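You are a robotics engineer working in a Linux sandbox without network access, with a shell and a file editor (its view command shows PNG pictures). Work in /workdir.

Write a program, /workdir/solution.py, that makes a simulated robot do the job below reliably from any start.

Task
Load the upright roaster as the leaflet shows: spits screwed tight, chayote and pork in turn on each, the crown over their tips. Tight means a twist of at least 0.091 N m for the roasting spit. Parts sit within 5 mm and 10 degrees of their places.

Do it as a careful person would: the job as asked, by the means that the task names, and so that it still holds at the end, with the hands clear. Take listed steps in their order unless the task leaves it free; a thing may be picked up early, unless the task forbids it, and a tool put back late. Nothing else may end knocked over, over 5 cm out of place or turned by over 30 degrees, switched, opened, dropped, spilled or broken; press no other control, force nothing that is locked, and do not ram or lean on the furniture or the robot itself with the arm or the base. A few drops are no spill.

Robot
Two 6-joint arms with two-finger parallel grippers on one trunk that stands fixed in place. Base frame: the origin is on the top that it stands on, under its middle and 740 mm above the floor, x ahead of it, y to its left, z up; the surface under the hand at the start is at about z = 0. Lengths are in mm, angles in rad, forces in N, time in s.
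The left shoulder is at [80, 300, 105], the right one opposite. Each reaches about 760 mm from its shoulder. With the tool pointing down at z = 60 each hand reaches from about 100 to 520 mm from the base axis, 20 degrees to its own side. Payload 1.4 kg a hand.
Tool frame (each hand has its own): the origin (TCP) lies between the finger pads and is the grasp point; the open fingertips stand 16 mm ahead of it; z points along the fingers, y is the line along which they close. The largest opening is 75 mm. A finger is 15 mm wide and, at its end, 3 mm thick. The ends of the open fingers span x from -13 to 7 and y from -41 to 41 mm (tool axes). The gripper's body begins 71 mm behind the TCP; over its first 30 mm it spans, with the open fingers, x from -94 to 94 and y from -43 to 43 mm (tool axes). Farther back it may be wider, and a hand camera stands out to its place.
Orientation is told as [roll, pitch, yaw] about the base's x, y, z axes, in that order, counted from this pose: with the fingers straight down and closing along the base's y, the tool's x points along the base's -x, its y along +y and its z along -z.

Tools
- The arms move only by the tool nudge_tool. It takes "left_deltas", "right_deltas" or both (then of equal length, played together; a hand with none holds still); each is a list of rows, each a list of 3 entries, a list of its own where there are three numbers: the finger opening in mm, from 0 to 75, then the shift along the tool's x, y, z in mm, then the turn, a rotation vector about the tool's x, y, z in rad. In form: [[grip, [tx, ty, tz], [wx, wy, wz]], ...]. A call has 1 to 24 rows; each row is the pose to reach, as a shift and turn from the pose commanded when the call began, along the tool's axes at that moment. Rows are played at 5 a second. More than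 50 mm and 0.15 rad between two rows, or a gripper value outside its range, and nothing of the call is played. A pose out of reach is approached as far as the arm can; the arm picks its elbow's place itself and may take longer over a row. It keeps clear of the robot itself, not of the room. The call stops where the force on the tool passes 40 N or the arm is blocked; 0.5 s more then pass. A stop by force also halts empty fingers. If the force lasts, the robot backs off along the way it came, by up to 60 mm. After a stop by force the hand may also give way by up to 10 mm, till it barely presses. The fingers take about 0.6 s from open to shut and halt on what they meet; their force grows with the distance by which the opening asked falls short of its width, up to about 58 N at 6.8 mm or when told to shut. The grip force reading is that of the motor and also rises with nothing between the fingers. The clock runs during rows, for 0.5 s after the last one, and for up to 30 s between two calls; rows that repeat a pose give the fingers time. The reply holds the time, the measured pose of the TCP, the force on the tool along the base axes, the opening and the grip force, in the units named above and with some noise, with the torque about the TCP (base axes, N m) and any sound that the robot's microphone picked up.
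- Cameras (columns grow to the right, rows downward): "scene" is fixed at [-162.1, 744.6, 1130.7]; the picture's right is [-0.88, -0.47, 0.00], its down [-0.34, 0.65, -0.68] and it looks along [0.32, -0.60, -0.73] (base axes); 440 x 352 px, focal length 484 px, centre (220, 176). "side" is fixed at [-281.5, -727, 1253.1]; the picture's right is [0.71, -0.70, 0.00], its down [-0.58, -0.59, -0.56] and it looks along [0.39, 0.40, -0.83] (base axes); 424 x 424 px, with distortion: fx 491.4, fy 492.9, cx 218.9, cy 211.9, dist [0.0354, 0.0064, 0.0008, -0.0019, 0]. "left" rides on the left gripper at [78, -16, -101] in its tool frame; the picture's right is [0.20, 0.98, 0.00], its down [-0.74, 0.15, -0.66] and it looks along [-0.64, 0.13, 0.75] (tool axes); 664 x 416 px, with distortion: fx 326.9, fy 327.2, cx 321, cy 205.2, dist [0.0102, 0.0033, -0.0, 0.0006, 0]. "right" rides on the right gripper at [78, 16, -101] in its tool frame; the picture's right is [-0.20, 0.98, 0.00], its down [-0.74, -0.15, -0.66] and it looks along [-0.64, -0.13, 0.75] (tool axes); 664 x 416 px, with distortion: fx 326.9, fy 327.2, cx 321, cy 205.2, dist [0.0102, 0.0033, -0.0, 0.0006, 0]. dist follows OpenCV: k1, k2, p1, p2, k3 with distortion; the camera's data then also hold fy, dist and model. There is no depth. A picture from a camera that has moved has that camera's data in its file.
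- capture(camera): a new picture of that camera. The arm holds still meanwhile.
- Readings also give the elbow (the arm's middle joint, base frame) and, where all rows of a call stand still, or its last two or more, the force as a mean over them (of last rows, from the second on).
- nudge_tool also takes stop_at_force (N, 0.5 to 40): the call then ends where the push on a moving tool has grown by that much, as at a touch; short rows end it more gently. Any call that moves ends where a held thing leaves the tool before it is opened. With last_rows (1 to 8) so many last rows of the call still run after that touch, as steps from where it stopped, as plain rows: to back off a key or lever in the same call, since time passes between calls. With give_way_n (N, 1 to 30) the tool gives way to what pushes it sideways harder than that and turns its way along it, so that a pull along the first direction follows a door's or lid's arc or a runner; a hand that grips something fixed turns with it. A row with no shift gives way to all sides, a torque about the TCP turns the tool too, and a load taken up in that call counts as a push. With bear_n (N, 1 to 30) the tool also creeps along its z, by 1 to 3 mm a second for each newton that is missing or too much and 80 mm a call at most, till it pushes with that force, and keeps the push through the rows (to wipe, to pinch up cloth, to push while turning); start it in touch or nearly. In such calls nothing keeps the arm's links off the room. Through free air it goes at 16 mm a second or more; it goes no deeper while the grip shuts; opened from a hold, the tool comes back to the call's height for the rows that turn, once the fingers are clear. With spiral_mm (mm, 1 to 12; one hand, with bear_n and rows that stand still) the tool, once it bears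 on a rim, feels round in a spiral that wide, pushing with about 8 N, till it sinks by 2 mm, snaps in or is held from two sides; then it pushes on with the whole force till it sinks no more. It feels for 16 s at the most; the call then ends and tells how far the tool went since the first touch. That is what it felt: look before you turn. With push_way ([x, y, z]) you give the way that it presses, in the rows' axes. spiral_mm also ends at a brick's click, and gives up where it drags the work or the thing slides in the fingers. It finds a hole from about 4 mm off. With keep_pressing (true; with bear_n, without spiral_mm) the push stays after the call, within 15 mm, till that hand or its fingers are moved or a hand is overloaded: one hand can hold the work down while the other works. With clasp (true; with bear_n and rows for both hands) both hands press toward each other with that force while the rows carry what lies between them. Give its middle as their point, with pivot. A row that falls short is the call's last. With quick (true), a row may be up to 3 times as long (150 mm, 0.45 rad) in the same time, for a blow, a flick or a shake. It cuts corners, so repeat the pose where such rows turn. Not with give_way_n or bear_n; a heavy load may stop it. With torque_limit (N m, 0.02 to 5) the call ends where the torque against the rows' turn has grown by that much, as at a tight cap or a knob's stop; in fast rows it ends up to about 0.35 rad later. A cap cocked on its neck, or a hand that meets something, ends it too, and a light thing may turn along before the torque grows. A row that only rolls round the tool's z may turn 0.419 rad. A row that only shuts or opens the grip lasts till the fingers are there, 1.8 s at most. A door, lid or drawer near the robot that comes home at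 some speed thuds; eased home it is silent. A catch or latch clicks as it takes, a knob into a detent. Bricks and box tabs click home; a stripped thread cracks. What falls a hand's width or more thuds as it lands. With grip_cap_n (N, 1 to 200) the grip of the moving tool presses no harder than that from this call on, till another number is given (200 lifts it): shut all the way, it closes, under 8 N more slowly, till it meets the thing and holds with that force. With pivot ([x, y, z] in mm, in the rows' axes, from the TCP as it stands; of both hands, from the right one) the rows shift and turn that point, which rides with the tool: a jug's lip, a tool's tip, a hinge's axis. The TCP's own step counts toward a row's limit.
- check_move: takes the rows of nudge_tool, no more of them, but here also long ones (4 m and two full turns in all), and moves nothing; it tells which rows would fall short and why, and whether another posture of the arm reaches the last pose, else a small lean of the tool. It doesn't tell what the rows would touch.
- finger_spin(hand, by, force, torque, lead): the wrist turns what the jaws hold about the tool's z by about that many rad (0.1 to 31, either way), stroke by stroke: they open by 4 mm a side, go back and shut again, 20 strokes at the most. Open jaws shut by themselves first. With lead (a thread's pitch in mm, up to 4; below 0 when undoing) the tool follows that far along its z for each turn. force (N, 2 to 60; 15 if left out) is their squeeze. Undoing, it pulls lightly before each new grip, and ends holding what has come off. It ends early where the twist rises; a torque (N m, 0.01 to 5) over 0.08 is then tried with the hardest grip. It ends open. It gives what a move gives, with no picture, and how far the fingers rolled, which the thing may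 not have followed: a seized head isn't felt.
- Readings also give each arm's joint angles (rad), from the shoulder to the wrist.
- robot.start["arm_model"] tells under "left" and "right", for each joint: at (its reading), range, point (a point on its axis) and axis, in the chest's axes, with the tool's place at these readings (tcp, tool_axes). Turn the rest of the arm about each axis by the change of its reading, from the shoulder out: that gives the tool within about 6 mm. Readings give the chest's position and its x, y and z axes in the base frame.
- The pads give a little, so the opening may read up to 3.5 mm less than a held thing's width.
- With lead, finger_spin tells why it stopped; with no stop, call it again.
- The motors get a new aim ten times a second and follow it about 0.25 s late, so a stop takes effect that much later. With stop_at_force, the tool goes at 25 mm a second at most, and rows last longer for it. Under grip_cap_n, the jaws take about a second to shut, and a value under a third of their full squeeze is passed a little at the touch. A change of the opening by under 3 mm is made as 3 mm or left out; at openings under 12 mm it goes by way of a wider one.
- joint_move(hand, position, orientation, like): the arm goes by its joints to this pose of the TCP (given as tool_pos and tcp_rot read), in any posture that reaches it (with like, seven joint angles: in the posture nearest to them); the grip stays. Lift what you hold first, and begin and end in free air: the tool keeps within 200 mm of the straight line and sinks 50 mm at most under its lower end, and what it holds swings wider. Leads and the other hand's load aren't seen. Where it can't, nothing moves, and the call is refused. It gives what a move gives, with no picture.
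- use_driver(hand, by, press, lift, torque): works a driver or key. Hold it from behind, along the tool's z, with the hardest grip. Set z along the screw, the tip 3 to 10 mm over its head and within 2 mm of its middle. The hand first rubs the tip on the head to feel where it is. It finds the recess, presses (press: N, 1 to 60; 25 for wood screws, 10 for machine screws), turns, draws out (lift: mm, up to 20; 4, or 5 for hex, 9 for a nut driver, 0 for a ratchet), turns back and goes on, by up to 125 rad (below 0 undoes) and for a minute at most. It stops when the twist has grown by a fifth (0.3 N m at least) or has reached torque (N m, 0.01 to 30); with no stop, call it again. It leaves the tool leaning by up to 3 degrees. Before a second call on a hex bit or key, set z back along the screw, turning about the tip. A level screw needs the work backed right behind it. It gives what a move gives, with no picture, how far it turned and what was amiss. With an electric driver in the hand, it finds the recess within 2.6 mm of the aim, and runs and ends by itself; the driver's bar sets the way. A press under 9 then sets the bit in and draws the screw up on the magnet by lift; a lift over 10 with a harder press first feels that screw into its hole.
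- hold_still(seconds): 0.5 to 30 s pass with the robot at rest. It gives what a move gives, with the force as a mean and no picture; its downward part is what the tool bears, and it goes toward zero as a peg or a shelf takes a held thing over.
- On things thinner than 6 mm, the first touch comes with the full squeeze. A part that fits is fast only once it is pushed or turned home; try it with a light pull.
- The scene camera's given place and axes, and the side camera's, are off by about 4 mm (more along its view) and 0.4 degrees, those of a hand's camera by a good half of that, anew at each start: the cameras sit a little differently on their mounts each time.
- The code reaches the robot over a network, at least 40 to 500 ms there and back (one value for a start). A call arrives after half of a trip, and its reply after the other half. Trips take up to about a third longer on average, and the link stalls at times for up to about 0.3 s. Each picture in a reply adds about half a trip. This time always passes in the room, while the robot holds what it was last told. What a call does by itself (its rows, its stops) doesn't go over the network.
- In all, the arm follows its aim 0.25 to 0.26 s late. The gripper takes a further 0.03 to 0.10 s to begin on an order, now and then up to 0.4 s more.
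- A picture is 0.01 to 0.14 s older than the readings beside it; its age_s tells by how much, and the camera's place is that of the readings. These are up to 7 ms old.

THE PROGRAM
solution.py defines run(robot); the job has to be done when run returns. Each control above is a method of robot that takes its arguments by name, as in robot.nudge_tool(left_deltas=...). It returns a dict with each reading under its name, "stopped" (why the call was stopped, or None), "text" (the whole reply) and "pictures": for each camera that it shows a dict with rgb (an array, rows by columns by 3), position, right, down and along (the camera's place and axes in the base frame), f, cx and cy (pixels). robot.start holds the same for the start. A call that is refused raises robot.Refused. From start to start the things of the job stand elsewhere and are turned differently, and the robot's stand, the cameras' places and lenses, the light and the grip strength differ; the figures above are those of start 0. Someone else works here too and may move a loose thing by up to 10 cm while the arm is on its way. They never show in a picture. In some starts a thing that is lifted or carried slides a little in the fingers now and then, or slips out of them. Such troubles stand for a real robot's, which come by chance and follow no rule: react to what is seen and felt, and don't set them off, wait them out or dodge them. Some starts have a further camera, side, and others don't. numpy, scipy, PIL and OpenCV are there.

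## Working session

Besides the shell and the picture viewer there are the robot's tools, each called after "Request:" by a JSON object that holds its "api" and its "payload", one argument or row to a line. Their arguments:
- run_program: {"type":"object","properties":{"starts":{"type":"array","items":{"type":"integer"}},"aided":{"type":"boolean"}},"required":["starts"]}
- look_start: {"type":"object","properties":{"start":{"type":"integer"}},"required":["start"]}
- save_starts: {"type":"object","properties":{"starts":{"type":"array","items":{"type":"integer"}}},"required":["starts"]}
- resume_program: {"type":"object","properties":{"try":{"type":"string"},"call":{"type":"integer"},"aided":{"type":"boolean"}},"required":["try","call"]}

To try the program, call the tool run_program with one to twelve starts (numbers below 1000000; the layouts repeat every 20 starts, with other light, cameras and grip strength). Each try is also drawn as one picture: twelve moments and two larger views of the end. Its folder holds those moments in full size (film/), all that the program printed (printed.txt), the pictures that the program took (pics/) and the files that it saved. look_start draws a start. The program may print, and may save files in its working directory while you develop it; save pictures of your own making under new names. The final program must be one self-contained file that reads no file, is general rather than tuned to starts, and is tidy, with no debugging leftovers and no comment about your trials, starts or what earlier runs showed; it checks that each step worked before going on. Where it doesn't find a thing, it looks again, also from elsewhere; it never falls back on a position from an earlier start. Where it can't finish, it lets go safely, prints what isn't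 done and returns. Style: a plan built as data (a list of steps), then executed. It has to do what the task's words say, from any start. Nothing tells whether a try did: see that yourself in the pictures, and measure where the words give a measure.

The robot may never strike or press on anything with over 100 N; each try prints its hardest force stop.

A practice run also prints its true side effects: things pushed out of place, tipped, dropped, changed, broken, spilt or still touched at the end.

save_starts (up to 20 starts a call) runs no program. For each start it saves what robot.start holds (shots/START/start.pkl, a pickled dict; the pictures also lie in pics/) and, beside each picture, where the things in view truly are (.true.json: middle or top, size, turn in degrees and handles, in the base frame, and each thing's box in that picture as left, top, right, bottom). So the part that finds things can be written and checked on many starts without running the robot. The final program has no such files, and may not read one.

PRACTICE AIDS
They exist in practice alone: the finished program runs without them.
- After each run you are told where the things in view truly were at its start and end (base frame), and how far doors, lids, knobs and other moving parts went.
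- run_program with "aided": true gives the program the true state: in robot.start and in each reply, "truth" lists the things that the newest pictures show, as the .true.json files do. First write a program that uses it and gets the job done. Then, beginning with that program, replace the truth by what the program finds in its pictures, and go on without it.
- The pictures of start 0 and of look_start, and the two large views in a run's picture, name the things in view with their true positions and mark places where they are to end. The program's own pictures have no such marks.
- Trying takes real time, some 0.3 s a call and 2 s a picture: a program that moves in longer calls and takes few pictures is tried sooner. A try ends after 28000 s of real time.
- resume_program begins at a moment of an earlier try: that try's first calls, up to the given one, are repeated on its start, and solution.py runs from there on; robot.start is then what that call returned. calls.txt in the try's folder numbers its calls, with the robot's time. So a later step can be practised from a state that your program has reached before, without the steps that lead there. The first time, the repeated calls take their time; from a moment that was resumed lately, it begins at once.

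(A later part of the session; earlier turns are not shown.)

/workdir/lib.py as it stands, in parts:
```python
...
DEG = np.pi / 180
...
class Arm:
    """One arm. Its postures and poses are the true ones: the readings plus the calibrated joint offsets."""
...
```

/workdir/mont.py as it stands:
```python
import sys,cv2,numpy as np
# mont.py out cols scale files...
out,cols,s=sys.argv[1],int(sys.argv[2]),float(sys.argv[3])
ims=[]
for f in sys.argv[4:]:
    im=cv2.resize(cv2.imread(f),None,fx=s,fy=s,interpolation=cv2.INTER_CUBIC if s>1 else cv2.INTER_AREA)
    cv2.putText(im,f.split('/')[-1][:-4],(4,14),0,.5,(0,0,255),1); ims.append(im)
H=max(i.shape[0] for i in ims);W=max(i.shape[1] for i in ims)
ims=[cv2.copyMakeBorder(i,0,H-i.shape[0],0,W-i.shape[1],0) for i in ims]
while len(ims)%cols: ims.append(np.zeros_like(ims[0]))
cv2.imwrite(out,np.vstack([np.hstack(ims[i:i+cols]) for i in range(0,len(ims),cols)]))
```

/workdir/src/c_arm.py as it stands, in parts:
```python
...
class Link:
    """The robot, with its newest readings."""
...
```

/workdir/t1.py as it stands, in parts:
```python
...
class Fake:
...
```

```bash
cd /workdir; cat src/c_arm.py
```

```text
# ---------------------------------------------------------------- the arms
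def slab(*edges):
    """Corners of a convex piece of the hand, from edges (x, z, least y, greatest y) in tool axes."""
    return np.array([[x, y, z] for x, z, *ys in edges for y in ys], float)


FINGER = (slab((7, 16, 0, 3), (-6, 16, 0, 3), (8, -16, 0, 7), (-43, -16, 0, 7)),
          slab((8, -16, 0, 7), (-43, -16, 0, 7), (9, -54, 0, 26), (9, -68, 0, 26), (-96, -44, 0, 26), (-96, -68, 0, 26)))
SLIDE = slab((8, -60, -48, 48), (-96, -60, -48, 48), (0, -130, -34, 34), (-96, -130, -34, 34))
CAMERA = slab((76, -100, -40, 40), (92, -85, -40, 40), (107, -102, -40, 40), (90, -120, -40, 40))
BRACKET = slab((-15, -104, -14, 14), (-15, -118, -14, 14), (80, -100, -22, 22), (80, -112, -22, 22))
WRIST = slab((-8, -130, -36, 36), (-80, -130, -36, 36), (-8, -270, -36, 36), (-80, -270, -36, 36))


def fingers(gap):
    return [(part + gap / 2 * Y) * [1, side, 1] for side in (-1, 1) for part in FINGER]


class Chain:
    """An arm's kinematics; all methods take whole batches of postures."""

    def __init__(self, model, chest, chest_axes):
        self.at, self.range = np.array(model["at"])[JOINTS], np.array(model["range"])[JOINTS]
        self.points = np.array(model["point"])[JOINTS] @ chest_axes + chest
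        self.axes = unit(np.array(model["axis"])[JOINTS] @ chest_axes)
        self.tcp = np.array(model["tcp"]) @ chest_axes + chest
        self.tool = orthonormal((np.array(model["tool_axes"]) @ chest_axes).T)
        self.base = self.points[0]

    def links(self, q):
        """TCP, tool axes, and each joint's axis and point."""
        q = np.asarray(q, float)
        turns = rot(self.axes * (q - self.at)[..., None])
        m, t = np.broadcast_to(np.eye(3), q.shape[:-1] + (3, 3)), np.zeros(q.shape[:-1] + (3,))
        axes, points = [], []
        for i in range(6):
            axes.append(m @ self.axes[i])
            points.append(m @ self.points[i] + t)
            m = m @ turns[..., i, :, :]
            t = points[-1] - m @ self.points[i]
        return m @ self.tcp + t, m @ self.tool, np.stack(axes, -2), np.stack(points, -2)

    def pose(self, q):
        return self.links(q)[:2]

    def guess(self, p, axes):
        wrist = p + axes @ (self.tool.T @ (self.points[5] - self.tcp))
        swing = bearing(wrist - self.base)
        q = np.tile([0.0, 0.3, 1.5, 1.0, np.pi / 2, 0.0], swing.shape + (1,))
        q[..., 0] = self.at[0] + self.axes[0, 2] * (swing - bearing(self.points[5] - self.base))
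        closing = np.einsum("...ij,...i->...j", rot(swing[..., None] * Z), axes[..., 1])
        q[..., 5] = self.axes[5, 2] * wrap(bearing(closing) - np.pi / 2)
        return q

    def solve(self, p, axes, q=None):
        """Postures for tool poses, and how far each stays from its joints' ends (below 0: out of reach)."""
        shape = np.broadcast_shapes(np.shape(p)[:-1], np.shape(axes)[:-2])
        p, axes = np.broadcast_to(p, shape + (3,)), np.broadcast_to(axes, shape + (3, 3))
        q = self.guess(p, axes) if q is None else np.broadcast_to(q, shape + (6,))
        for _ in range(25):
            tcp, now, a, o = self.links(q)
            error = np.concatenate([p - tcp, 200 * rotvec(axes @ np.swapaxes(now, -1, -2))], -1)
            if np.all(norm(error) < 0.01):
                break
            jt = np.concatenate([np.cross(a, tcp[..., None, :] - o), 200 * a], -1)
            step = np.linalg.solve(jt @ np.swapaxes(jt, -1, -2) + 20 * np.eye(6), jt @ error[..., None])[..., 0]
            q = q + step / np.maximum(1, np.abs(step).max(-1, keepdims=True) / 0.5)
        return q, np.where(norm(error) < 0.3, self.room(q), -1.0)

    def room(self, q):
        slack = np.minimum(q - self.range[:, 0], self.range[:, 1] - q)
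        slack[..., 2] -= 0.2
        return slack.min(-1)


class Arm:
    """One arm. Its postures and poses are the true ones: the readings plus the calibrated joint offsets."""

    LAG = np.array([0.08, 0.15, 0.15, 0.4, 0.45, 0.45]) * DEG
    SHAKE = np.outer([0, 0, -0.8, -0.8, 0.6, 0.6, -0.3, 0], [0.3, 0.3, 0.3, 1, 1, 1]) * DEG

    def __init__(self, link, name):
        self.link, self.name = link, name
        self.side = 1 if name == "left" else -1
        start = link.reading
        self.chain = Chain(start["arm_model"][name], np.array(start["chest position"]), np.array(start["chest axes"]))
        first = View(start["pictures"][name])
        self.mount = self.chain.tool.T @ (first.pos - self.chain.tcp), self.chain.tool.T @ first.axes
        self.lens = first
        self.offset, self.mount_shift, self.mount_turn, self.gain = np.zeros(6), np.zeros(3), np.zeros(3), None
        self.aim, self.opening, self.load = self.read_q(), self.gap, np.zeros((0, 4))

    def read(self, key):
        return np.array(self.link.reading[f"{self.name}_{key}"], float)

    def read_q(self):
        roll, pitch, yaw = self.read("tcp_rot")
        axes = rot(yaw * Z) @ rot(pitch * Y) @ rot(roll * X) @ DOWN
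        return self.chain.solve(self.read("tool_pos"), axes, self.read("joint angles")[JOINTS])[0]

    q = property(lambda self: self.read_q() + self.offset)
    gap = property(lambda self: float(self.read("finger_gap")))
    force = property(lambda self: self.read("wrist_force"))

    def pose(self):
        return self.chain.pose(self.q)

    def solve(self, p, axes, near=None):
        q, room = self.chain.solve(p, axes, near)
        return q, np.where(room > -1, self.chain.room(q - self.offset), -1.0)

    def posture(self, p, axes):
        q, room = self.solve(p, axes, self.q)
        if np.min(room) < 0.004:
            raise Trouble(f"the {self.name} hand doesn't reach there")
        return q

    def camera(self, p, axes):
        """The hand camera's place and axes for a tool pose."""
        return p + axes @ (self.mount[0] + self.mount_shift), axes @ self.mount[1] @ rot(self.mount_turn)

    def place(self, view):
        """Put a picture of this hand where the calibration says that it was taken."""
        view.tool = self.chain.pose(view.read_q + self.offset)
        view.pos, view.axes = self.camera(*view.tool)

    def look(self):
        view = View(self.link.picture(self.name), self.gain)
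        axes = view.axes @ self.mount[1].T
        view.read_q = self.chain.solve(view.pos - axes @ self.mount[0], axes, self.read_q())[0]
        view.gap = self.gap
        self.place(view)
        view.free = self.finger_mask(view, view.gap)
        return view

    def finger_mask(self, view, gap):
        """1 where the camera sees past its own gripper."""
        free = np.ones(view.grey.shape, np.uint8)
        pos, axes = self.camera(np.zeros(3), np.eye(3))
        for part in fingers(gap) + [SLIDE]:
            cv2.fillConvexPoly(free, cv2.convexHull(np.int32(np.round(view.pixel((part - pos) @ axes)))), 0)
        return cv2.erode(free, np.ones((7, 7), np.uint8))

    def rows(self, postures):
        p0, axes0 = self.chain.pose(self.aim)
        p, axes = self.chain.pose(postures)
        return [[float(self.opening), a.tolist(), b.tolist()] for a, b in zip((p - p0) @ axes0, rotvec(axes0.T @ axes))]

    def play(self, postures, **options):
        """Send true postures as rows. Gives what ended the move early: None, "touch", "lost" or "blocked"."""
        lo, hi = self.chain.range.T
        postures = np.clip(np.array(postures) - self.offset, lo + 0.003, hi - 0.003)
        for first in range(0, len(postures), 24):
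            part = postures[first:first + 24]
            reply = self.link.call("nudge_tool", **{self.name + "_deltas": self.rows(part)}, **options)
            why = str(reply["stopped"] or "")
            if why or "out of reach" in reply["text"]:
                self.aim = self.read_q()
                return "lost" if "left the tool" in why else "touch" if "as was asked" in why else "blocked"
            self.aim = part[-1]
        return None

    def spaced(self, postures, step):
        """Fill in postures so that no row is too long."""
        out = [self.aim + self.offset]
        for q in postures:
            (p0, p1), (a0, a1) = self.chain.pose(np.array([out[-1], q]))
            swing = np.abs(q - out[-1])
            n = max(norm(p1 - p0) / step, norm(rotvec(a0.T @ a1)) / 0.11, swing.max() / 0.11, 1)
            while True:
                line = np.linspace(out[-1], q, int(np.ceil(n)) + 1)
                p, axes = self.chain.pose(line)
                if norm(np.diff(p, axis=0)).max() < 48 and norm(rotvec(np.swapaxes(axes[:-1], 1, 2) @ axes[1:])).max() < 0.145:
                    break
                n += 1
            out.extend(line[1:])
        return out[1:]

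    def follow(self, postures, step=35.0, **options):
        return self.play(self.spaced(postures, step), **options)

    def settle(self, q, within=0.8):
        """Come to rest on a posture: a dying shake takes the joints' friction out."""
        goal, goal_axes = self.chain.pose(q)
        for _ in range(3):
            ended = self.follow(q + self.SHAKE)
            if ended:
                return ended
            p, axes = self.pose()
            if norm(p - goal) < within and norm(rotvec(axes.T @ goal_axes)) < 0.5 * DEG:
                break
            self.aim = self.read_q()
        return None

    def line(self, p, axes=None, step=8.0, rest=1, **options):
        """Move the TCP straight, each joint's aim leading by what its friction holds back."""
        q0 = self.q
        p0, axes0 = self.chain.pose(q0)
        turn = np.zeros(3) if axes is None else rotvec(axes0.T @ axes)
        n = int(np.ceil(max(norm(p - p0) / step, norm(turn) / 0.08, 1)))
        t = np.arange(1, n + 1)[:, None] / n
        path = self.posture(p0 + t * (p - p0), axes0 @ rot(t * turn))
        path = path + self.LAG * np.tanh(np.diff(path, axis=0, prepend=q0[None]) / (0.03 * DEG))
        return self.follow(list(path) + [path[-1]] * rest, step=45.0, **options)

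    def rest(self):
        """Make the pose that the hand has reached its command."""
        aim = self.read_q()
        self.link.call("joint_move", hand=self.name, position=self.read("tool_pos").tolist(),
                       orientation=self.read("tcp_rot").tolist(), like=self.read("joint angles").tolist())
        self.aim = aim

    def grip(self, opening, newtons=200):
        """Open or shut the fingers where they stand; gives the gap."""
        self.opening = opening
        rows = [self.aim + self.offset] * (2 if opening > self.gap else 6)
        self.play(rows, grip_cap_n=newtons)
        return self.gap


class Link:
    """The robot, with its newest readings."""

    def __init__(self, robot):
        self.robot, self.reading = robot, dict(robot.start)

    def call(self, control, **arguments):
        try:
            reply = getattr(self.robot, control)(**arguments)
        except self.robot.Refused as refusal:
            raise Trouble(f"{control} was refused: {refusal}") from None
        self.reading.update({k: v for k, v in reply.items() if k != "pictures"})
        return reply

    def picture(self, camera):
        return self.call("capture", camera=camera)["pictures"][camera]
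```

```bash
cd /workdir; cat src/d_foot.py src/e_room.py src/f_cal.py; cat exp.py build.py t1.py
```

```text
# ---------------------------------------------------------------- the foot
BLUE = 0.22


class Foot:
    def __init__(self, centre, yaw=None):
        self.centre, self.yaw = at_height(centre, 0), yaw

    def studs(self, z=0.0):
        return self.centre + STUD_CIRCLE * heading(self.yaw + np.arange(3) * 120 * DEG) + z * Z


def find_foot(view):
    """The middle of the blue dish, from the circle that its outline makes at the rim's height; or None.

    A circle that comes out too wide or too narrow tells how far off the camera's height is.
    """
    best, most = None, 0.3
    chance = np.random.default_rng(0)
    for patch in blobs(opened(view.blue - view.red > BLUE), 150)[:4]:
        uv = outline(patch)
        points = view.on_plane(uv[view.shows(uv, 3)], RIM_Z)[:, :2]
        if len(points) < 30:
            continue
        terms = np.column_stack([2 * points, np.ones(len(points))])
        for _ in range(80):
            near = chance.choice(len(points), 3, replace=False)
            for _ in range(2):
                *centre, rest = np.linalg.lstsq(terms[near], norm(points[near]) ** 2, rcond=None)[0]
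                radius = np.sqrt(max(rest + norm(centre) ** 2, 0))
                near = np.abs(norm(points - centre) - radius) < 2.5 + 1 / view.scale(at_height(centre, 0))
            if not (0.8 < radius / FOOT_R < 1.25 and 120 < centre[0] < 560 and abs(centre[1]) < 600):
                continue
            arc = len(np.unique(np.floor(bearing(points[near] - centre) / (5 * DEG)))) / 72
            inside = view.project(circle(at_height(centre, RIM_Z), 0.75 * radius))
            if arc > most and view.sample(np.float32(patch), inside[view.shows(inside)]).sum() > 12:
                best, most = view.pos + (at_height(centre, RIM_Z) - view.pos) * FOOT_R / radius - RIM_Z * Z, arc
    return best


def stud_pixels(view, origin):
    """Middles of the small patches that aren't blue on the dish's floor."""
    middle = origin + (FLOOR_Z + STUD_H / 2) * Z
    floor = np.zeros(view.grey.shape, np.uint8)
    cv2.fillConvexPoly(floor, np.int32(view.project(circle(middle, STUD_CIRCLE + 20))), 1)
    floor = (floor > 0) & (view.free > 0)
    if floor.sum() < 200:
        return np.zeros((0, 2))
    blueness = view.blue - view.red
    dull = floor & (blueness < 0.55 * np.percentile(blueness[floor], 20))
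    inner = cv2.erode(np.uint8(floor), np.ones((3, 3)), borderValue=0) > 0
    whole = view.scale(middle) ** 2 * 6 * STUD_H
    found = np.reshape([centroid(p) for p in blobs(dull, 0.15 * whole) if p.sum() < 2.5 * whole and inner[p].all()], (-1, 2))
    return found[np.abs(apart(view.on_plane(found, middle[2]), middle) - STUD_CIRCLE) < 8]


def sight_foot(view, origin, yaw=None, bare=True, prior=(2.5 * DEG, 12.0)):
    """Fit the dish to a picture, tilt and height left free.

    Gives (origin, axes, information) of the dish in the picture's frame, or None.
    """
    ring = heading(np.arange(120) * 3 * DEG)
    sigma = np.array([prior[0], prior[0], 10.0, 30.0, 30.0, prior[1]]) / 0.7
    x, studs, model = np.zeros(6), np.zeros((0, 2)), np.zeros((0, 3))

    def pixels(points, x):
        return view.project(origin + x[3:] + points @ rot(x[:3] * [1, 1, 0]).T)

    rim = FOOT_R * ring + RIM_Z * Z
    blueness, excess = view.blue - view.red, view.rgb[..., 2] - view.rgb[..., 0]
    for reach in (8 * view.scale(origin) + 3, 6.0, 3.5, 2.5):
        uv = pixels(rim, x)
        normals = outward(uv)
        found, good = view.edges(excess, uv, normals, reach, 3)
        good &= (view.sample(blueness, found - 2.5 * normals) > BLUE) & (view.sample(blueness, found + 4 * normals) < BLUE)
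        if good.sum() < 25:
            return None
        if bare and reach < 3:
            studs = stud_pixels(view, origin + x[3:])
            angles = bearing(view.on_plane(studs, origin[2] + x[5] + FLOOR_Z + STUD_H / 2) - origin - x[3:])
            if len(studs):
                seen = np.angle(np.exp(3j * angles).sum()) / 3
                yaw = seen if yaw is None else yaw + wrap(seen - yaw, 120 * DEG)
                keep = np.abs(wrap(angles - yaw, 120 * DEG)) < 8 * DEG
                studs, angles = studs[keep], angles[keep]
                model = STUD_CIRCLE * heading(angles - wrap(angles - yaw, 120 * DEG)) + (FLOOR_Z + STUD_H / 2) * Z

        def residuals(x):
            across = np.sum((pixels(rim[good], x) - found[good]) * normals[good], 1)
            return np.concatenate([across, (pixels(model @ rot(x[2] * Z).T, x) - studs).ravel()])

        x, r, information = robust_fit(residuals, x, [1e-4] * 3 + [0.02] * 3, sigma, soft=max(0.6, reach / 5))
    if np.sum(np.abs(r[:good.sum()]) < 1) < max(22, 0.6 * good.sum()):
        return None
    return dict(origin=origin + x[3:], axes=rot(x[:3] * [1, 1, 0]) @ rot((x[2] + (yaw or 0)) * Z), information=information, studs=len(studs),
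                rim=int(good.sum()), spread=float(np.median(np.abs(r))))


def table_gain(view, centre):
    """Colour gains that make the table round the dish grey."""
    uv = view.project(np.concatenate([circle(at_height(centre, 0), FOOT_R + d, n=90) for d in (18, 26, 34)]))
    uv = uv[view.shows(uv)]
    plain = np.abs(view.sample(view.blue - view.red, uv)) < 0.16
    return neutral_gain(view.sample(view.raw, uv[plain])) if plain.sum() > 30 else view.gain


def fingertip_pixels(arm, views):
    """Where the two open fingertips show, from the brightest that each pixel was in several pictures."""
    bright = np.max([v.grey / np.median(v.grey[v.free > 0]) for v in views], 0).astype(np.float32)
    pos, axes = arm.camera(np.zeros(3), np.eye(3))
    tips, found = np.array([[6.3, side * (views[0].gap / 2 + 1.7), TIP_Z] for side in (-1, 1)]), []
    for u, v in np.int32(views[0].pixel((tips - pos) @ axes)):
        window = cv2.resize(bright[v - 25:v + 35, u - 30:u + 30], None, fx=4, fy=4, interpolation=cv2.INTER_CUBIC)
        dark = window < 0.5 * (np.percentile(window[:60], 30) + np.percentile(window[160:], 8))
        patches = [p for p in blobs(opened(dark, 5), 800) if p[-1].any()]
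        if not patches:
            return tips[:0], np.zeros((0, 2))
        rows, columns = np.nonzero(patches[0])
        top = rows <= rows.min() + 8
        found.append([(columns[top].mean() + 0.5) / 4 - 0.5 + u - 30, rows.min() / 4 - 0.5 + v - 25])
    return tips, np.array(found)


def calibrate(arm, sightings, foot, doubt):
    """Find the joints' offsets and the camera's seat from several sightings of the dish, and the dish with them."""
    play = np.array([0.15, 0.1, 0.1, 0.15, 0.2, 0.6]) * DEG
    tips, tip_pixels = fingertip_pixels(arm, [view for view, _ in sightings])
    q = np.array([view.read_q for view, _ in sightings])
    local, whiten = [], []
    for view, s in sightings:
        local.append((view.axes.T @ (s["origin"] - view.pos), view.axes.T @ s["axes"]))
        _, _, axes, points = arm.chain.links(view.read_q + arm.offset)
        jac = np.concatenate([axes, np.cross(axes, s["origin"] - points)], 1).T * play
        spread = np.linalg.inv(s["information"] + np.diag([1, 1, 1e-3, 1e-4, 1e-4, 1e-4])) * 0.7 ** 2
        whiten.append(np.linalg.inv(np.linalg.cholesky(spread + jac @ jac.T + np.diag([1e-6] * 3 + [0.1] * 3))))
    origins, frames = (np.array(a) for a in zip(*local))
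    sigma = np.array([1.5 * DEG] * 5 + [2.5 * DEG] + [2.0] * 3 + [0.2 * DEG] * 3 + [doubt, doubt, 1.0])
    mean = np.concatenate([np.zeros(12), foot.centre[:2], [bearing(sightings[0][1]["axes"][:, 0])]])

    def residuals(x):
        arm.offset, arm.mount_shift, arm.mount_turn = x[:6], x[6:9], x[9:12]
        pos, axes = arm.camera(*arm.chain.pose(q + x[:6]))
        turns = rotvec(axes @ frames @ rot(-x[14] * Z))
        errors = np.concatenate([turns, pos + np.einsum("nij,nj->ni", axes, origins) - at_height(x[12:14], 0)], 1)
        pos, axes = arm.camera(np.zeros(3), np.eye(3))
        seat = (arm.lens.pixel((tips - pos) @ axes) - tip_pixels).ravel() / 0.5
        return np.concatenate([np.einsum("nij,nj->ni", whiten, errors).ravel(), seat])

    x = mean
    for soft in (100.0, 3.0):
        x, r, _ = robust_fit(residuals, x, sigma / 500, sigma, mean, soft=soft)
    return Foot(x[12:14], x[14]), float(np.sqrt(np.mean(np.minimum(r ** 2, 25))))


# ---------------------------------------------------------------- keeping clear
def balls(centres, radius):
    centres = np.reshape(centres, (-1, 3))
    return np.column_stack([centres, np.broadcast_to(radius, len(centres))])


class Room:
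    """What the hands must keep clear of: balls round the things and the robot, the table and the leaflet."""

    LEAFLET_X, LEAFLET_HALF, LEAFLET_LEAN = 518.0, 240.0, 28 * DEG

    def __init__(self):
        self.foot, self.things, self.leaflet = None, [], None

    def obstacles(self, arm, but=()):
        found = [balls(np.outer(np.arange(0, 500, 40), Z), 55.0)]
        found += [balls(at_height(arm.chain.base * [1, side, 1], 0) + np.outer([20, 60, 100], Z), 48.0) for side in (-1, 1)]
        if self.foot is not None and self.foot not in but:
            found.append(balls(circle(self.foot.centre + 15 * Z, FOOT_R - 6, n=60), 8.0))
        return np.concatenate(found + [thing.balls() for thing in self.things if thing not in but])

    def off_leaflet(self, points):
        if self.leaflet is None:
            return np.full(points.shape[:-1], np.inf)
        edge, back, half = self.leaflet
        d = points - edge
        ahead = d[..., 2] * np.sin(self.LEAFLET_LEAN) - d @ back * np.cos(self.LEAFLET_LEAN)
        return np.maximum(ahead, np.abs(d @ np.cross(Z, back)) - half)

    def clearance(self, arm, q, gap=None, load=None, but=(), ground=BOARD_Z):
        """For each posture, the least distance of the hand and its load from everything else."""
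        p, axes, joint_axes, joints = arm.chain.links(np.atleast_2d(q))
        load = arm.load if load is None else load
        parts = fingers(max(arm.gap, arm.opening) if gap is None else gap) + [SLIDE, CAMERA, BRACKET, WRIST]
        corners = p[:, None] + np.concatenate(parts) @ np.swapaxes(axes, 1, 2)
        least = np.minimum(corners[..., 2] - ground, self.off_leaflet(corners)).min(1)
        motor = joints[:, 4, None] + 55 * joint_axes[:, 4, None] * [[-1], [1]]
        least = np.minimum(least, self.off_leaflet(motor).min(1) - 45)
        others = self.obstacles(arm, but)
        upper = joints[:, 1, None] + (joints[:, 2] - joints[:, 1])[:, None] * np.linspace(0.15, 1, 5)[:, None]
        local = (np.concatenate([np.broadcast_to(others[:, :3], (len(p), len(others), 3)), upper], 1) - p[:, None]) @ axes
        radii = np.broadcast_to(np.concatenate([others[:, 3], np.full(5, 34.0)]), local.shape[:2])
        near = np.nonzero(norm(local - [0, 0, -50]) - radii < 170)
        local, radii, gaps = local[near], radii[near], np.full(len(near[0]), np.inf)
        for part in parts:
            faces = np.unique(ConvexHull(part).equations.round(4), axis=0)
            box = norm(np.maximum(0, np.maximum(part.min(0) - local, local - part.max(0))))
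            inside = (local @ faces[:, :3].T + faces[:, 3]).max(1)
            gaps = np.minimum(gaps, np.where(inside > 0, np.maximum(inside, box), inside))
        if len(load):
            gaps = np.minimum(gaps, (norm(local[:, None] - load[:, :3]) - load[:, 3]).min(1))
            held = p[:, None] + load[:, :3] @ np.swapaxes(axes, 1, 2)
            least = np.minimum(least, (np.minimum(held[..., 2] - ground, self.off_leaflet(held)) - load[:, 3]).min(1))
        np.minimum.at(least, near[0], gaps - radii)
        return np.minimum(least, 40.0)

    def raised(self, arm, q, rise, back=0.0):
        """A posture above another, the tool swung outward as far as the wrist needs."""
        p, axes = arm.chain.pose(q)
        out = heading(bearing(p - arm.chain.base))
        swings = rot(np.outer(np.arange(0, 50, 6) * DEG, np.cross(out, Z)))
        postures, room = arm.solve(p + rise * Z - back * out, swings @ axes, q)
        return postures[np.argmax(room > 0.02)] if room.max() > 0.02 else q

    def route(self, arm, goal, but=(), margin=16.0):
        """Postures that lead to a goal, as low as is safe."""
        start = arm.q
        z0, z1 = arm.chain.pose(np.array([start, goal]))[0][:, 2]
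        ends = self.clearance(arm, [start, goal], but=but)
        best, most = None, -np.inf
        for level, back in [(None, 0)] + [(z, b) for b in (0, 60, -60) for z in (50, 80, 110, 150, 190, 240, 290)]:
            way = [start, goal]
            if level is not None:
                way[1:1] = [self.raised(arm, q, max(level - z, 0), back) for q, z in ((start, z0), (goal, z1))]
            path = np.concatenate([np.linspace(a, b, 2 + int(np.abs(b - a).max() / 0.025)) for a, b in zip(way, way[1:])])
            steps = norm(np.diff(arm.chain.pose(path)[0], axis=0, prepend=arm.chain.pose(start)[0][None]))
            gone = np.cumsum(steps)
            wanted = np.minimum(margin, np.minimum(ends[0] - 1.5 + 0.1 * gone, ends[1] - 1.5 + 0.1 * (gone[-1] - gone)))
            spare = np.min(self.clearance(arm, path, but=but) - wanted)
            if spare >= 0:
                return way[1:]
            if spare > most:
                best, most = way[1:], spare
        if most < -0.6 * margin:
            raise Trouble(f"no clear way for the {arm.name} hand")
        return best

    def travel(self, arm, goal, but=(), settle=True):
        ended = arm.follow(self.route(arm, goal, but)) or (arm.settle(goal) if settle else None)
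        if ended == "blocked":
            raise Trouble(f"the {arm.name} hand was stopped on its way")
        return ended


def viewpoints(room, arm, target, pixel, distance, count=1500, lowest=100.0, seed=0):
    """Random postures that show a target near a pixel of the hand's picture."""
    chance = np.random.default_rng(seed)
    out = bearing(target - arm.chain.base)
    axes = rot(out * Z) @ tool_axes(0, chance.uniform(-25, 45, count) * DEG, chance.uniform(-25, 25, count) * DEG)
    axes = axes @ rot(chance.uniform(-85, 85, (count, 1)) * DEG * Z)
    seat, lens = arm.camera(np.zeros(3), axes)
    uv = np.array(pixel) + chance.uniform(-1, 1, (count, 2)) * [90, 15]
    rays = np.einsum("nij,nj->ni", lens, arm.lens.ray(uv) @ arm.lens.axes)
    p = target - rays * chance.uniform(*distance, (count, 1)) - seat
    q, slack = arm.solve(p, axes)
    keep = (slack > 0.06) & (rays[:, 2] < -0.45) & (p[:, 2] > lowest)
    q = q[keep]
    return q[room.clearance(arm, q, ground=lowest - TIP_Z - 30) > 29] if len(q) else q


def spread_out(postures, first, count):
    """Postures as unlike each other as can be, in an order that makes a short tour."""
    weights = np.array([1, 1, 1, 1.5, 1.5, 0.6])
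    chosen = [postures[np.argmin(norm((postures - postures.mean(0)) * weights))]]
    while len(chosen) < count:
        chosen.append(postures[np.argmax(norm((postures[:, None] - chosen) * weights).min(1))])
    tour = [first]
    while chosen:
        tour.append(chosen.pop(int(np.argmin(np.abs(np.array(chosen) - tour[-1]).max(1)))))
    return tour[1:]
"""helpers for experiments"""
import pickle,sys,time
from lib import *
np.set_printoptions(precision=2,suppress=True,linewidth=170)
class Rec:
    def __init__(s,robot):
        s.r=robot; s.start=robot.start; s.Refused=robot.Refused; s.log=[('start',{},robot.start)]
    def __getattr__(s,n):
        def f(**k):
            o=getattr(s.r,n)(**k); s.log.append((n,k,o)); return o
        return f
    def save(s): pickle.dump(s.log,open('log.pkl','wb'))
def show(arm,tag=''):
    p,a=arm.pose(); r=arm.link.reading
    print(tag,'t%.0f'%r['time'],'p',p,'F',arm.force,'T',arm.read('ft_torque'),'gap',arm.gap,arm.read('finger_force'),r['stopped'] or '')
def guarded(f):
    def run(robot):
        rb=Rec(robot)
        try: f(rb)
        except Exception:
            import traceback; traceback.print_exc(file=sys.stdout)
        rb.save()
    return run
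def truth(st,name): return [t for t in st['truth'] if name in t['name']]
class T:
    def __init__(s,b): s.b=b
    def balls(s): return s.b
def park(room,arm):
    q,_=arm.solve(np.array([190,arm.side*490,150.]),tool_axes(arm.side*55*DEG,15*DEG)); room.travel(arm,q,settle=False)
def calib(room,arm,c,n=8,fix=True):
    room.foot=Foot(c); room.leaflet=(np.array([520,c[1],0]),X,240)
    Q=viewpoints(room,arm,at_height(c,15),(332,115),(260,400),lowest=110); print('viewpoints',len(Q))
    V=[]
    for q in spread_out(Q,arm.q,n):
        room.travel(arm,q); V.append(arm.look())
    cs=[find_foot(v) for v in V]
    arm.gain=np.median([table_gain(v,c) for v,c in zip(V,cs) if c is not None],0)
    S=[];yaw=None
    for v,c1 in zip(V,cs):
        if c1 is None: continue
        v.balance(arm.gain); s=sight_foot(v,c1,yaw)
        if s and s['studs']>=2: S.append((v,s)); yaw=bearing(s['axes'][:,0])
    f,rms=calibrate(arm,S,Foot(c),1.0 if fix else 15.)
    print(arm.name,len(S),arm.offset/DEG,arm.mount_shift,arm.mount_turn/DEG,f.centre,'%.1f %.2f'%(f.yaw/DEG,rms))
    room.foot=f
    return f
def resume(robot,run,state='state.pkl',hand='left'):
    L0=pickle.load(open(f'/workdir/runs/{run}/log.pkl','rb'))
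    st=dict(L0[0][2]); now=dict(robot.start); robot.start=st
    link=Link(robot); A={h:Arm(link,h) for h in HANDS}; link.reading.update({k:v for k,v in now.items() if k!='pictures'})
    a=A[hand]; a.offset,a.mount_shift,a.mount_turn,a.gain,f,A['left'].aim,A['right'].aim=pickle.load(open(f'/workdir/runs/{run}/{state}','rb'))
    room=Room(); room.foot=f; room.leaflet=(np.array([520,f.centre[1],0]),X,240)
    a.opening=a.gap
    return link,A['left'],A['right'],room,L0
def watch(R,tgt,cam,yaw=(.8,2.2)):
    rng=np.random.default_rng(0); n=4000
    a=tool_axes(rng.uniform(*yaw,n),rng.uniform(0,1.2,n),rng.uniform(-.3,.3,n)); cp,ca=R.camera(np.zeros(3),a)
    p=cam-cp; qq,rm=R.solve(p,a); sc=np.where((rm>.05)&(p[:,2]>70),(ca@unit([0,-.35,1]))@unit(tgt-cam),-1); i=sc.argmax()
    R.follow([qq[i]])
import glob,sys
src=''.join(open(f).read() for f in sorted(glob.glob('/workdir/src/*.py'))).rstrip()+'\n'
open('/workdir/lib.py','w').write(src)
if 'final' in sys.argv: open('/workdir/solution.py','w').write(src)
import pickle,sys,time
from lib import *
np.set_printoptions(precision=2,suppress=True,linewidth=170)
class Fake:
    Refused=KeyError
    def __init__(s,st): s.start=st
    def capture(s,camera): return s.o
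def views(run,h,L=None):
    L=L or pickle.load(open(f'runs/{run}/log.pkl','rb')); rb=Fake(L[0][2]); link=Link(rb); arm=Arm(link,h); V=[]
    for n,k,o in L[1:]:
        if n=='capture':
            if k['camera']==h: rb.o=o; V.append(arm.look())
        elif 'left_tool_pos' in o: link.reading.update(o)
    return arm,V,L[0][2]
if __name__=='__main__':
  for run in ('003_start5','003_start4','003_start11'):
    for h in HANDS:
        arm,V,st=views(run,h); t=time.time()
        cs=[find_foot(v) for v in V]; print('time',(time.time()-t)/len(V))
        G=[table_gain(v,c) for v,c in zip(V,cs) if c is not None]; G=np.array([g for g in G if g is not None]); arm.gain=np.median(G,0)
        S=[];yaw=None
        for v,c in zip(V,cs):
            if c is None: continue
            v.balance(arm.gain); s=sight_foot(v,c,yaw)
            if s and s['studs']>=2: S.append((v,s)); yaw=bearing(s['axes'][:,0])
        f0=[t for t in st['truth'] if t['name']=='roaster foot'][0]['centre']
        print(run,h,'found',sum(c is not None for c in cs),len(S),len(V),'gain',arm.gain,G.std(0),'spread',np.mean([s['spread'] for v,s in S]))
        o0=arm.offset.copy()
        for sub in (S,S[::2],S[1::2]):
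            arm.offset=o0*0; arm.mount_shift=np.zeros(3); arm.mount_turn=np.zeros(3)
            f,rms=calibrate(arm,sub,Foot(f0)); print('  ',len(sub),arm.offset/DEG,arm.mount_shift,arm.mount_turn/DEG,f.centre[:2]-f0[:2],'%.1f %.2f'%(f.yaw/DEG,rms))
  v=V[3]; im=v.rgb.copy(); im[v.free==0]*=[1,2,1]; cv2.imwrite('v/a.png',im[...,::-1])
```

View /workdir/start0/pics/000_scene.png

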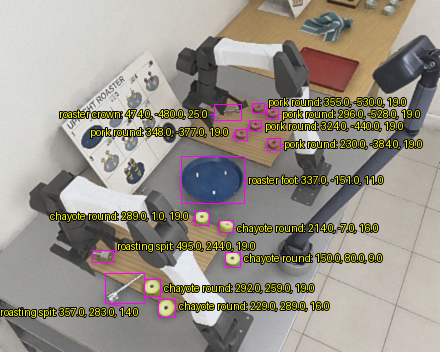

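```bash
cd /workdir; ls shots/0 shots/0/pics; python3 - <<'E'
import json
d=json.load(open('shots/0/pics/000_scene.true.json'))
for t in d if isinstance(d,list) else d.get('things',d): print(t)
E
python3 mont.py v/a.png 5 0.9 $(for i in $(seq 0 19); do echo shots/$i/pics/000_scene.png; done)
```

```text
shots/0:
pics
start.pkl

shots/0/pics:
000_left.json
000_left.png
000_left.true.json
000_right.json
000_right.png
000_right.true.json
000_scene.json
000_scene.png
000_scene.true.json
000_side.json
000_side.png
000_side.true.json
{'name': 'roaster foot', 'centre': [337.0, -151.0, 11.0], 'size': [196.0, 196.0, 22.0], 'yaw': -86.0, 'tilt': 0, 'foot_top_z': [0.0, 22.0], 'box': [181, 156, 244, 203]}
{'name': 'chayote round', 'centre': [229.0, 289.0, 16.0], 'size': [41.0, 39.0, 17.0], 'yaw': 97.0, 'tilt': 22, 'foot_top_z': [-1.0, 32.0], 'box': [158, 299, 175, 317]}
{'name': 'pork round', 'centre': [230.0, -384.0, 19.0], 'size': [41.0, 39.0, 17.0], 'yaw': -176.0, 'tilt': 0, 'foot_top_z': [10.0, 27.0], 'box': [267, 138, 280, 150]}
{'name': 'chayote round', 'centre': [292.0, 259.0, 19.0], 'size': [41.0, 39.0, 17.0], 'yaw': -178.0, 'tilt': 0, 'foot_top_z': [10.0, 27.0], 'box': [144, 279, 160, 296]}
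{'name': 'pork round', 'centre': [348.0, -377.0, 19.0], 'size': [41.0, 39.0, 17.0], 'yaw': -114.0, 'tilt': 0, 'foot_top_z': [10.0, 27.0], 'box': [235, 129, 247, 140]}
{'name': 'chayote round', 'centre': [185.0, 215.0, 15.0], 'size': [41.0, 39.0, 17.0], 'yaw': 36.0, 'tilt': 18, 'foot_top_z': [-2.0, 31.0]}
{'name': 'pork round', 'centre': [296.0, -528.0, 19.0], 'size': [41.0, 39.0, 17.0], 'yaw': 178.0, 'tilt': 0, 'foot_top_z': [10.0, 27.0], 'box': [267, 108, 278, 119]}
{'name': 'chayote round', 'centre': [289.0, 1.0, 19.0], 'size': [41.0, 39.0, 17.0], 'yaw': -79.0, 'tilt': 0, 'foot_top_z': [10.0, 27.0], 'box': [195, 211, 209, 225]}
{'name': 'pork round', 'centre': [324.0, -440.0, 19.0], 'size': [41.0, 39.0, 17.0], 'yaw': -90.0, 'tilt': 0, 'foot_top_z': [10.0, 27.0], 'box': [249, 120, 261, 131]}
{'name': 'chayote round', 'centre': [214.0, -7.0, 16.0], 'size': [41.0, 39.0, 17.0], 'yaw': -135.0, 'tilt': 24, 'foot_top_z': [-3.0, 35.0], 'box': [219, 220, 233, 232]}
{'name': 'pork round', 'centre': [174.0, -543.0, 9.0], 'size': [41.0, 39.0, 17.0], 'yaw': 22.0, 'tilt': 0, 'foot_top_z': [0.0, 17.0]}
{'name': 'chayote round', 'centre': [150.0, 80.0, 9.0], 'size': [41.0, 39.0, 17.0], 'yaw': 163.0, 'tilt': 0, 'foot_top_z': [0.0, 17.0], 'box': [225, 252, 240, 267]}
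{'name': 'pork round', 'centre': [355.0, -530.0, 19.0], 'size': [41.0, 39.0, 17.0], 'yaw': 178.0, 'tilt': 0, 'foot_top_z': [10.0, 27.0], 'box': [252, 103, 264, 113]}
{'name': 'roaster crown', 'centre': [474.0, -480.0, 25.0], 'size': [114.0, 102.0, 30.0], 'yaw': -126.0, 'tilt': 0, 'foot_top_z': [10.0, 40.0], 'box': [214, 104, 241, 120]}
{'name': 'roasting spit', 'centre': [357.0, 283.0, 14.0], 'size': [28.0, 28.0, 112.0], 'yaw': -21.0, 'tilt': 90, 'foot_top_z': [-3.0, 31.0], 'box': [105, 273, 144, 303]}
{'name': 'roasting spit', 'centre': [495.0, 244.0, 19.0], 'size': [28.0, 28.0, 112.0], 'yaw': 88.0, 'tilt': 98, 'foot_top_z': [-9.0, 46.0], 'box': [92, 250, 113, 262]}
```

```bash
cd /workdir; ls -la v/a.png; python3 - <<'E'
import json,pickle,glob,numpy as np
for i in range(20):
    seen={}
    for f in glob.glob(f'shots/{i}/pics/*.true.json'):
        d=json.load(open(f))
        for t in d if isinstance(d,list) else d.get('things',d):
            seen[(t['name'],tuple(t['centre']))]=t
    sp=[(tuple(int(x) for x in t['centre']),int(t['yaw']),t['tilt']) for t in seen.values() if 'spit' in t['name']]
    cr=[(tuple(int(x) for x in t['centre']),t['tilt']) for t in seen.values() if 'crown' in t['name']]
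    ft=[tuple(int(x) for x in t['centre'][:2]) for t in seen.values() if 'foot' in t['name']]
    print(i,ft,'spits',sp,'crown',cr)
E
```

```text
-rw-r--r-- 1 agent agent 3899243 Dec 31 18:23 v/a.png
0 [(337, -151)] spits [((357, 283, 14), -21, 90), ((495, 244, 19), 88, 98)] crown [((474, -480, 25), 0)]
1 [(349, 18)] spits [((457, 370, 20), 71, 97), ((387, 405, 20), 49, 97), ((496, 49, 10), -111, 97)] crown [((455, -240, 25), 0)]
2 [(387, 46)] spits [((340, 481, 15), 128, 103), ((371, 336, 20), 81, 97)] crown [((509, -249, 25), 0)]
3 [(335, -100)] spits [((446, 181, 20), 83, 97), ((357, 309, 20), 93, 97)] crown [((438, -346, 25), 0)]
4 [(344, 55)] spits [((533, 296, 17), -1, 101), ((400, 367, 20), 2, 97)] crown [((422, -167, 25), 0)]
5 [(344, -45)] spits [((540, 341, 15), -17, 103), ((395, 205, 20), 171, 97)] crown [((443, -387, 25), 0)]
6 [(338, -52)] spits [((376, 231, 20), 90, 97), ((417, 298, 20), 92, 97)] crown [((460, -287, 25), 0)]
7 [(361, -103)] spits [((519, 246, 17), 3, 101), ((475, 142, 20), 169, 97)] crown [((492, -394, 25), 0)]
8 [(365, -171)] spits [((417, 273, 16), 90, 103), ((513, 112, 14), -55, 90)] crown [((436, -393, 25), 0)]
9 [(344, -145)] spits [((519, 173, 18), 16, 100), ((360, 347, 10), 144, 97)] crown [((452, -410, 25), 0)]
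10 [(339, 195)] spits [((416, 620, 14), -97, 90), ((289, 502, 20), 136, 97)] crown [((403, -64, 25), 0)]
11 [(344, -45)] spits [((514, 330, 14), 160, 90), ((396, 273, 20), -165, 97)] crown [((443, -285, 25), 0)]
12 [(344, 155)] spits [((438, 518, 20), 109, 97), ((384, 560, 20), 79, 97)] crown [((457, -167, 25), 0)]
13 [(392, 58)] spits [((392, 447, 20), 108, 97), ((534, 476, 15), 11, 103)] crown [((445, -275, 25), 0)]
14 [(355, -252)] spits [((447, 170, 20), 59, 97), ((539, 104, 15), -23, 103)] crown [((452, -510, 25), 0)]
15 [(398, -258)] spits [((404, 173, 14), -50, 90), ((339, 35, 20), 109, 97)] crown [((496, -552, 25), 0)]
16 [(351, -49)] spits [((457, 255, 20), 86, 97), ((396, 273, 20), 112, 97)] crown [((452, -310, 25), 0)]
17 [(389, -105)] spits [((371, 268, 20), 124, 97), ((501, 225, 18), -10, 99)] crown [((427, -514, 25), 0)]
18 [(344, -145)] spits [((493, 253, 18), 50, 99), ((379, 214, 20), 39, 97)] crown [((452, -410, 25), 0)]
19 [(363, -47)] spits [((430, 351, 19), 111, 98), ((415, 266, 20), -144, 97)] crown [((449, -357, 25), 0)]
```

View /workdir/v/a.png

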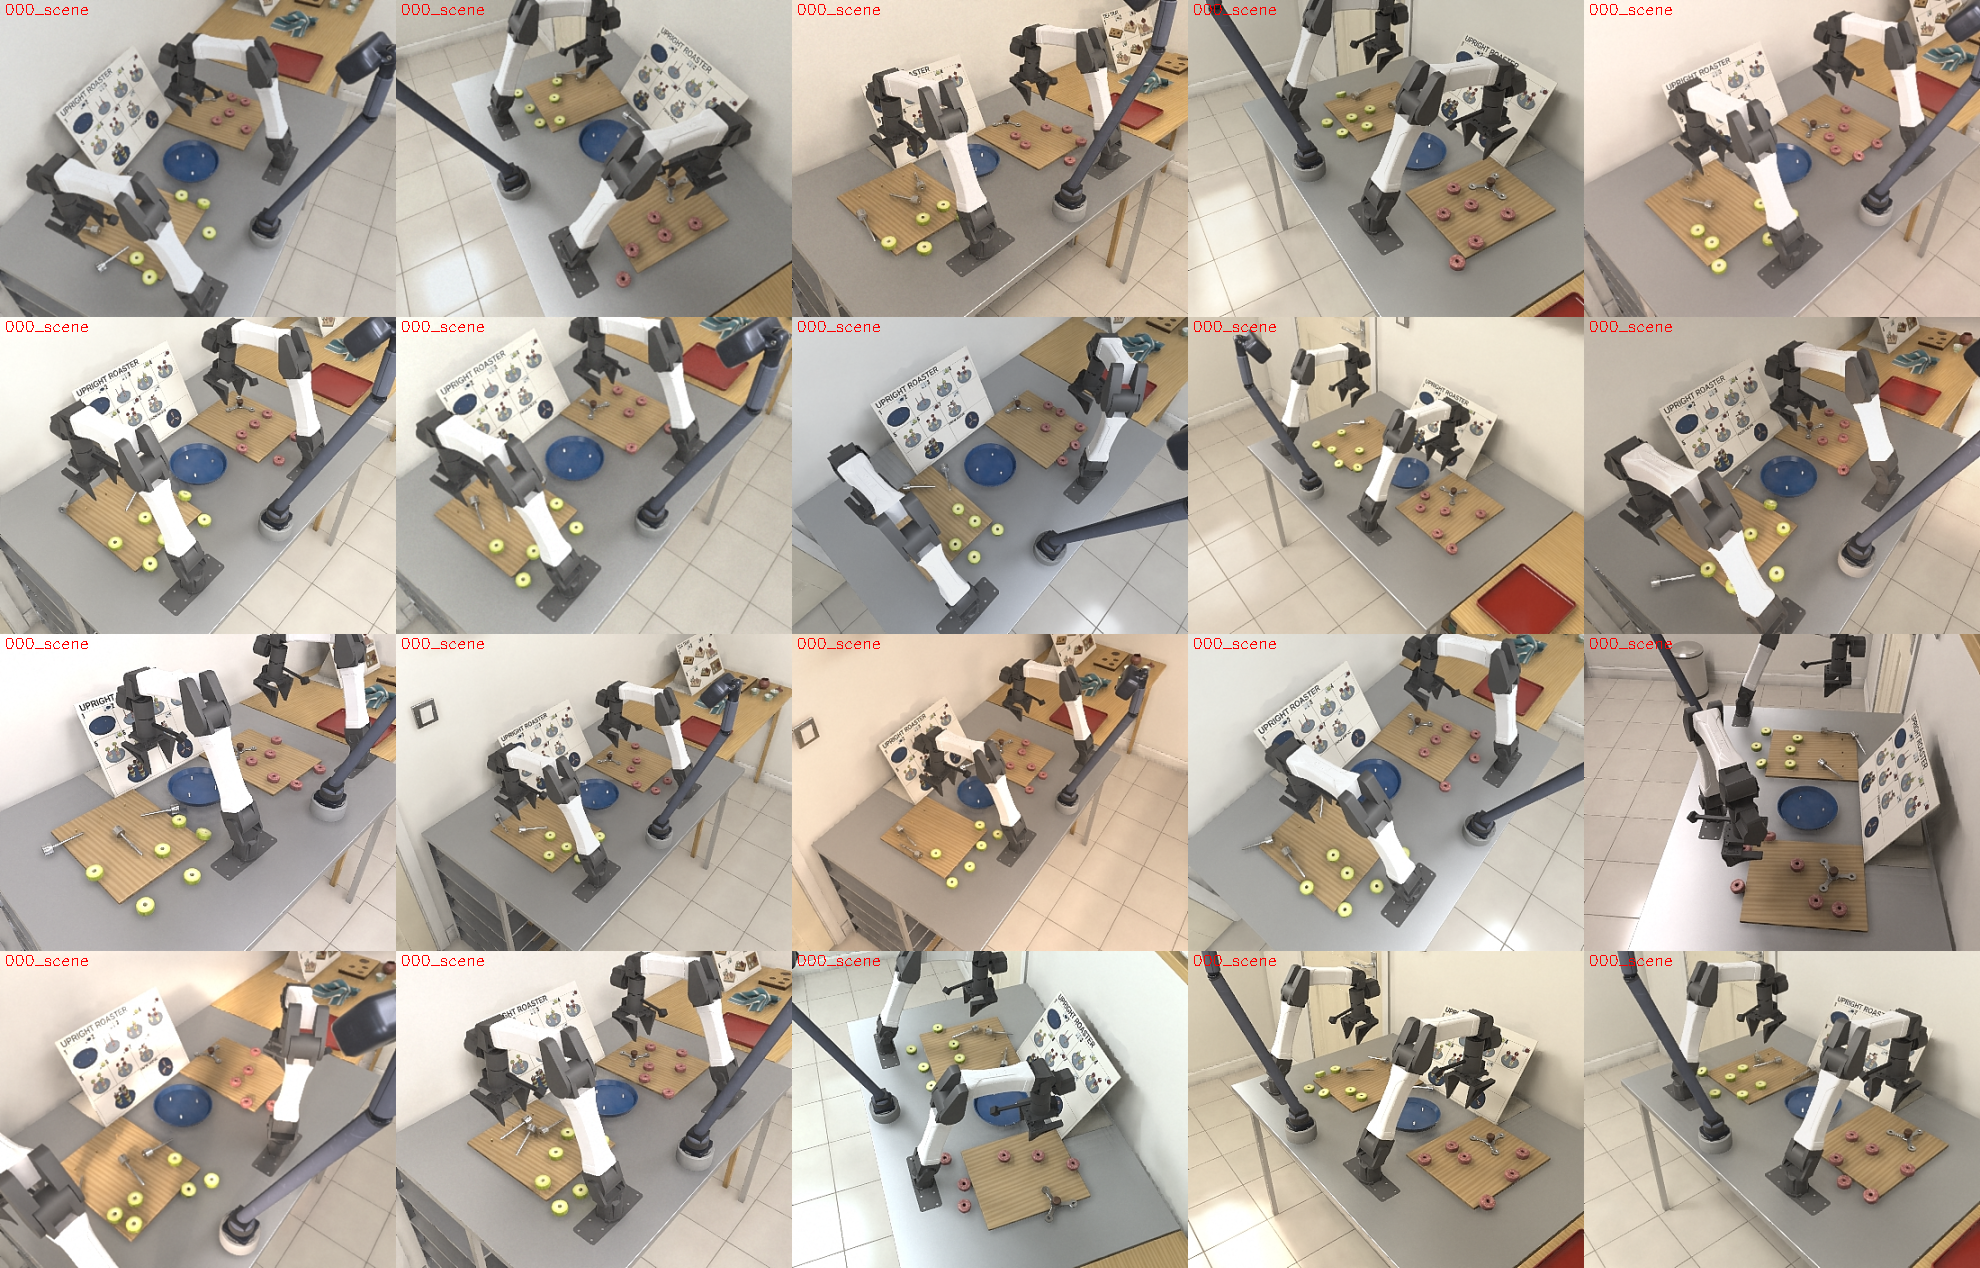

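```bash
cd /workdir; python3 - <<'E'
import pickle,numpy as np
np.set_printoptions(precision=2,suppress=True,linewidth=170)
from t1 import *
st=pickle.load(open('shots/0/start.pkl','rb'))
link=Link(Fake(st)); a=Arm(link,'left')
print(a.chain.range/DEG); print(a.chain.points); print(a.chain.axes); print(a.chain.at, a.chain.tcp)
for i in (0,5,11,15):
    st=pickle.load(open(f'shots/{i}/start.pkl','rb')); print(st['chest position'],st['chest axes'],st['left_tool_pos'],st['right_tool_pos'],list(st['pictures']))
print(st.keys())
E
cat runs/019_start4/calls.txt | head -20; cat last.sh
```

```text
[[-148.  173.]
 [ -88.  118.]
 [   2.  175.]
 [ -88.   88.]
 [   2.  178.]
 [-118.  118.]]
[[ 59.9 300.   64.1]
 [ 79.9 299.9 105. ]
 [190.1 299.4 344.9]
 [441.7 298.4 362.8]
 [481.8 298.2 289.1]
 [442.7 298.1 253.5]]
[[ 0.    0.   -1.  ]
 [ 0.    1.    0.  ]
 [ 0.    1.    0.  ]
 [ 0.    1.    0.  ]
 [ 1.   -0.    0.01]
 [-0.01  0.01  1.  ]]
[0.   0.43 1.31 1.39 1.56 0.01] [399.8 296.7 122.1]
[-0.1, -0.0, 105.0] [[1.0, 0.0, 0.0], [0.0, 1.0, 0.0], [0.0, 0.0, 1.0]] [400.0, 296.6, 122.0] [397.0, -296.8, 129.7] ['scene', 'right', 'left', 'side']
[0.1, -0.0, 105.0] [[1.0, 0.0, 0.0], [0.0, 1.0, 0.0], [0.0, 0.0, 1.0]] [399.6, 297.0, 130.6] [399.4, -296.6, 130.8] ['scene', 'right', 'left', 'side']
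[-0.1, -0.1, 105.0] [[1.0, 0.0, 0.0], [0.0, 1.0, 0.0], [0.0, 0.0, 1.0]] [399.5, 296.7, 123.6] [399.6, -296.7, 130.9] ['scene', 'right', 'left', 'side']
[-0.3, -0.1, 104.9] [[1.0, 0.0, 0.0], [0.0, 1.0, 0.0], [0.0, 0.0, 1.0]] [399.7, 296.8, 108.7] [157.2, -536.4, 130.8] ['scene', 'right', 'left', 'side']
dict_keys(['stopped', 'text', 'time', 'left_tool_pos', 'left_tcp_rot', 'left_wrist_force', 'left_ft_torque', 'left_finger_gap', 'left_finger_force', 'left_joint angles', 'left_elbow', 'right_tool_pos', 'right_tcp_rot', 'right_wrist_force', 'right_ft_torque', 'right_finger_gap', 'right_finger_force', 'right_joint angles', 'right_elbow', 'chest position', 'chest axes', 'pictures', 'arm_model'])
1 2.5 s nudge_tool
2 3.3 s nudge_tool
3 4.1 s nudge_tool
4 5.0 s nudge_tool
5 5.9 s nudge_tool
6 6.7 s nudge_tool
7 7.5 s nudge_tool
8 10.5 s nudge_tool
9 11.3 s nudge_tool
10 12.2 s nudge_tool
11 13.0 s nudge_tool
12 13.8 s nudge_tool
13 14.6 s nudge_tool
14 15.5 s nudge_tool
15 17.3 s nudge_tool
16 18.1 s nudge_tool
17 18.9 s nudge_tool
18 19.8 s nudge_tool
19 20.6 s nudge_tool
20 21.4 s nudge_tool
#!/bin/bash
# last.sh N cols scale : montage of last N pics of newest run
d=$(ls -d /workdir/runs/* | tail -1); python3 /workdir/mont.py /workdir/v/a.png $2 $3 $(ls $d/pics/*.png | grep -v 000_ | tail -$1)
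```

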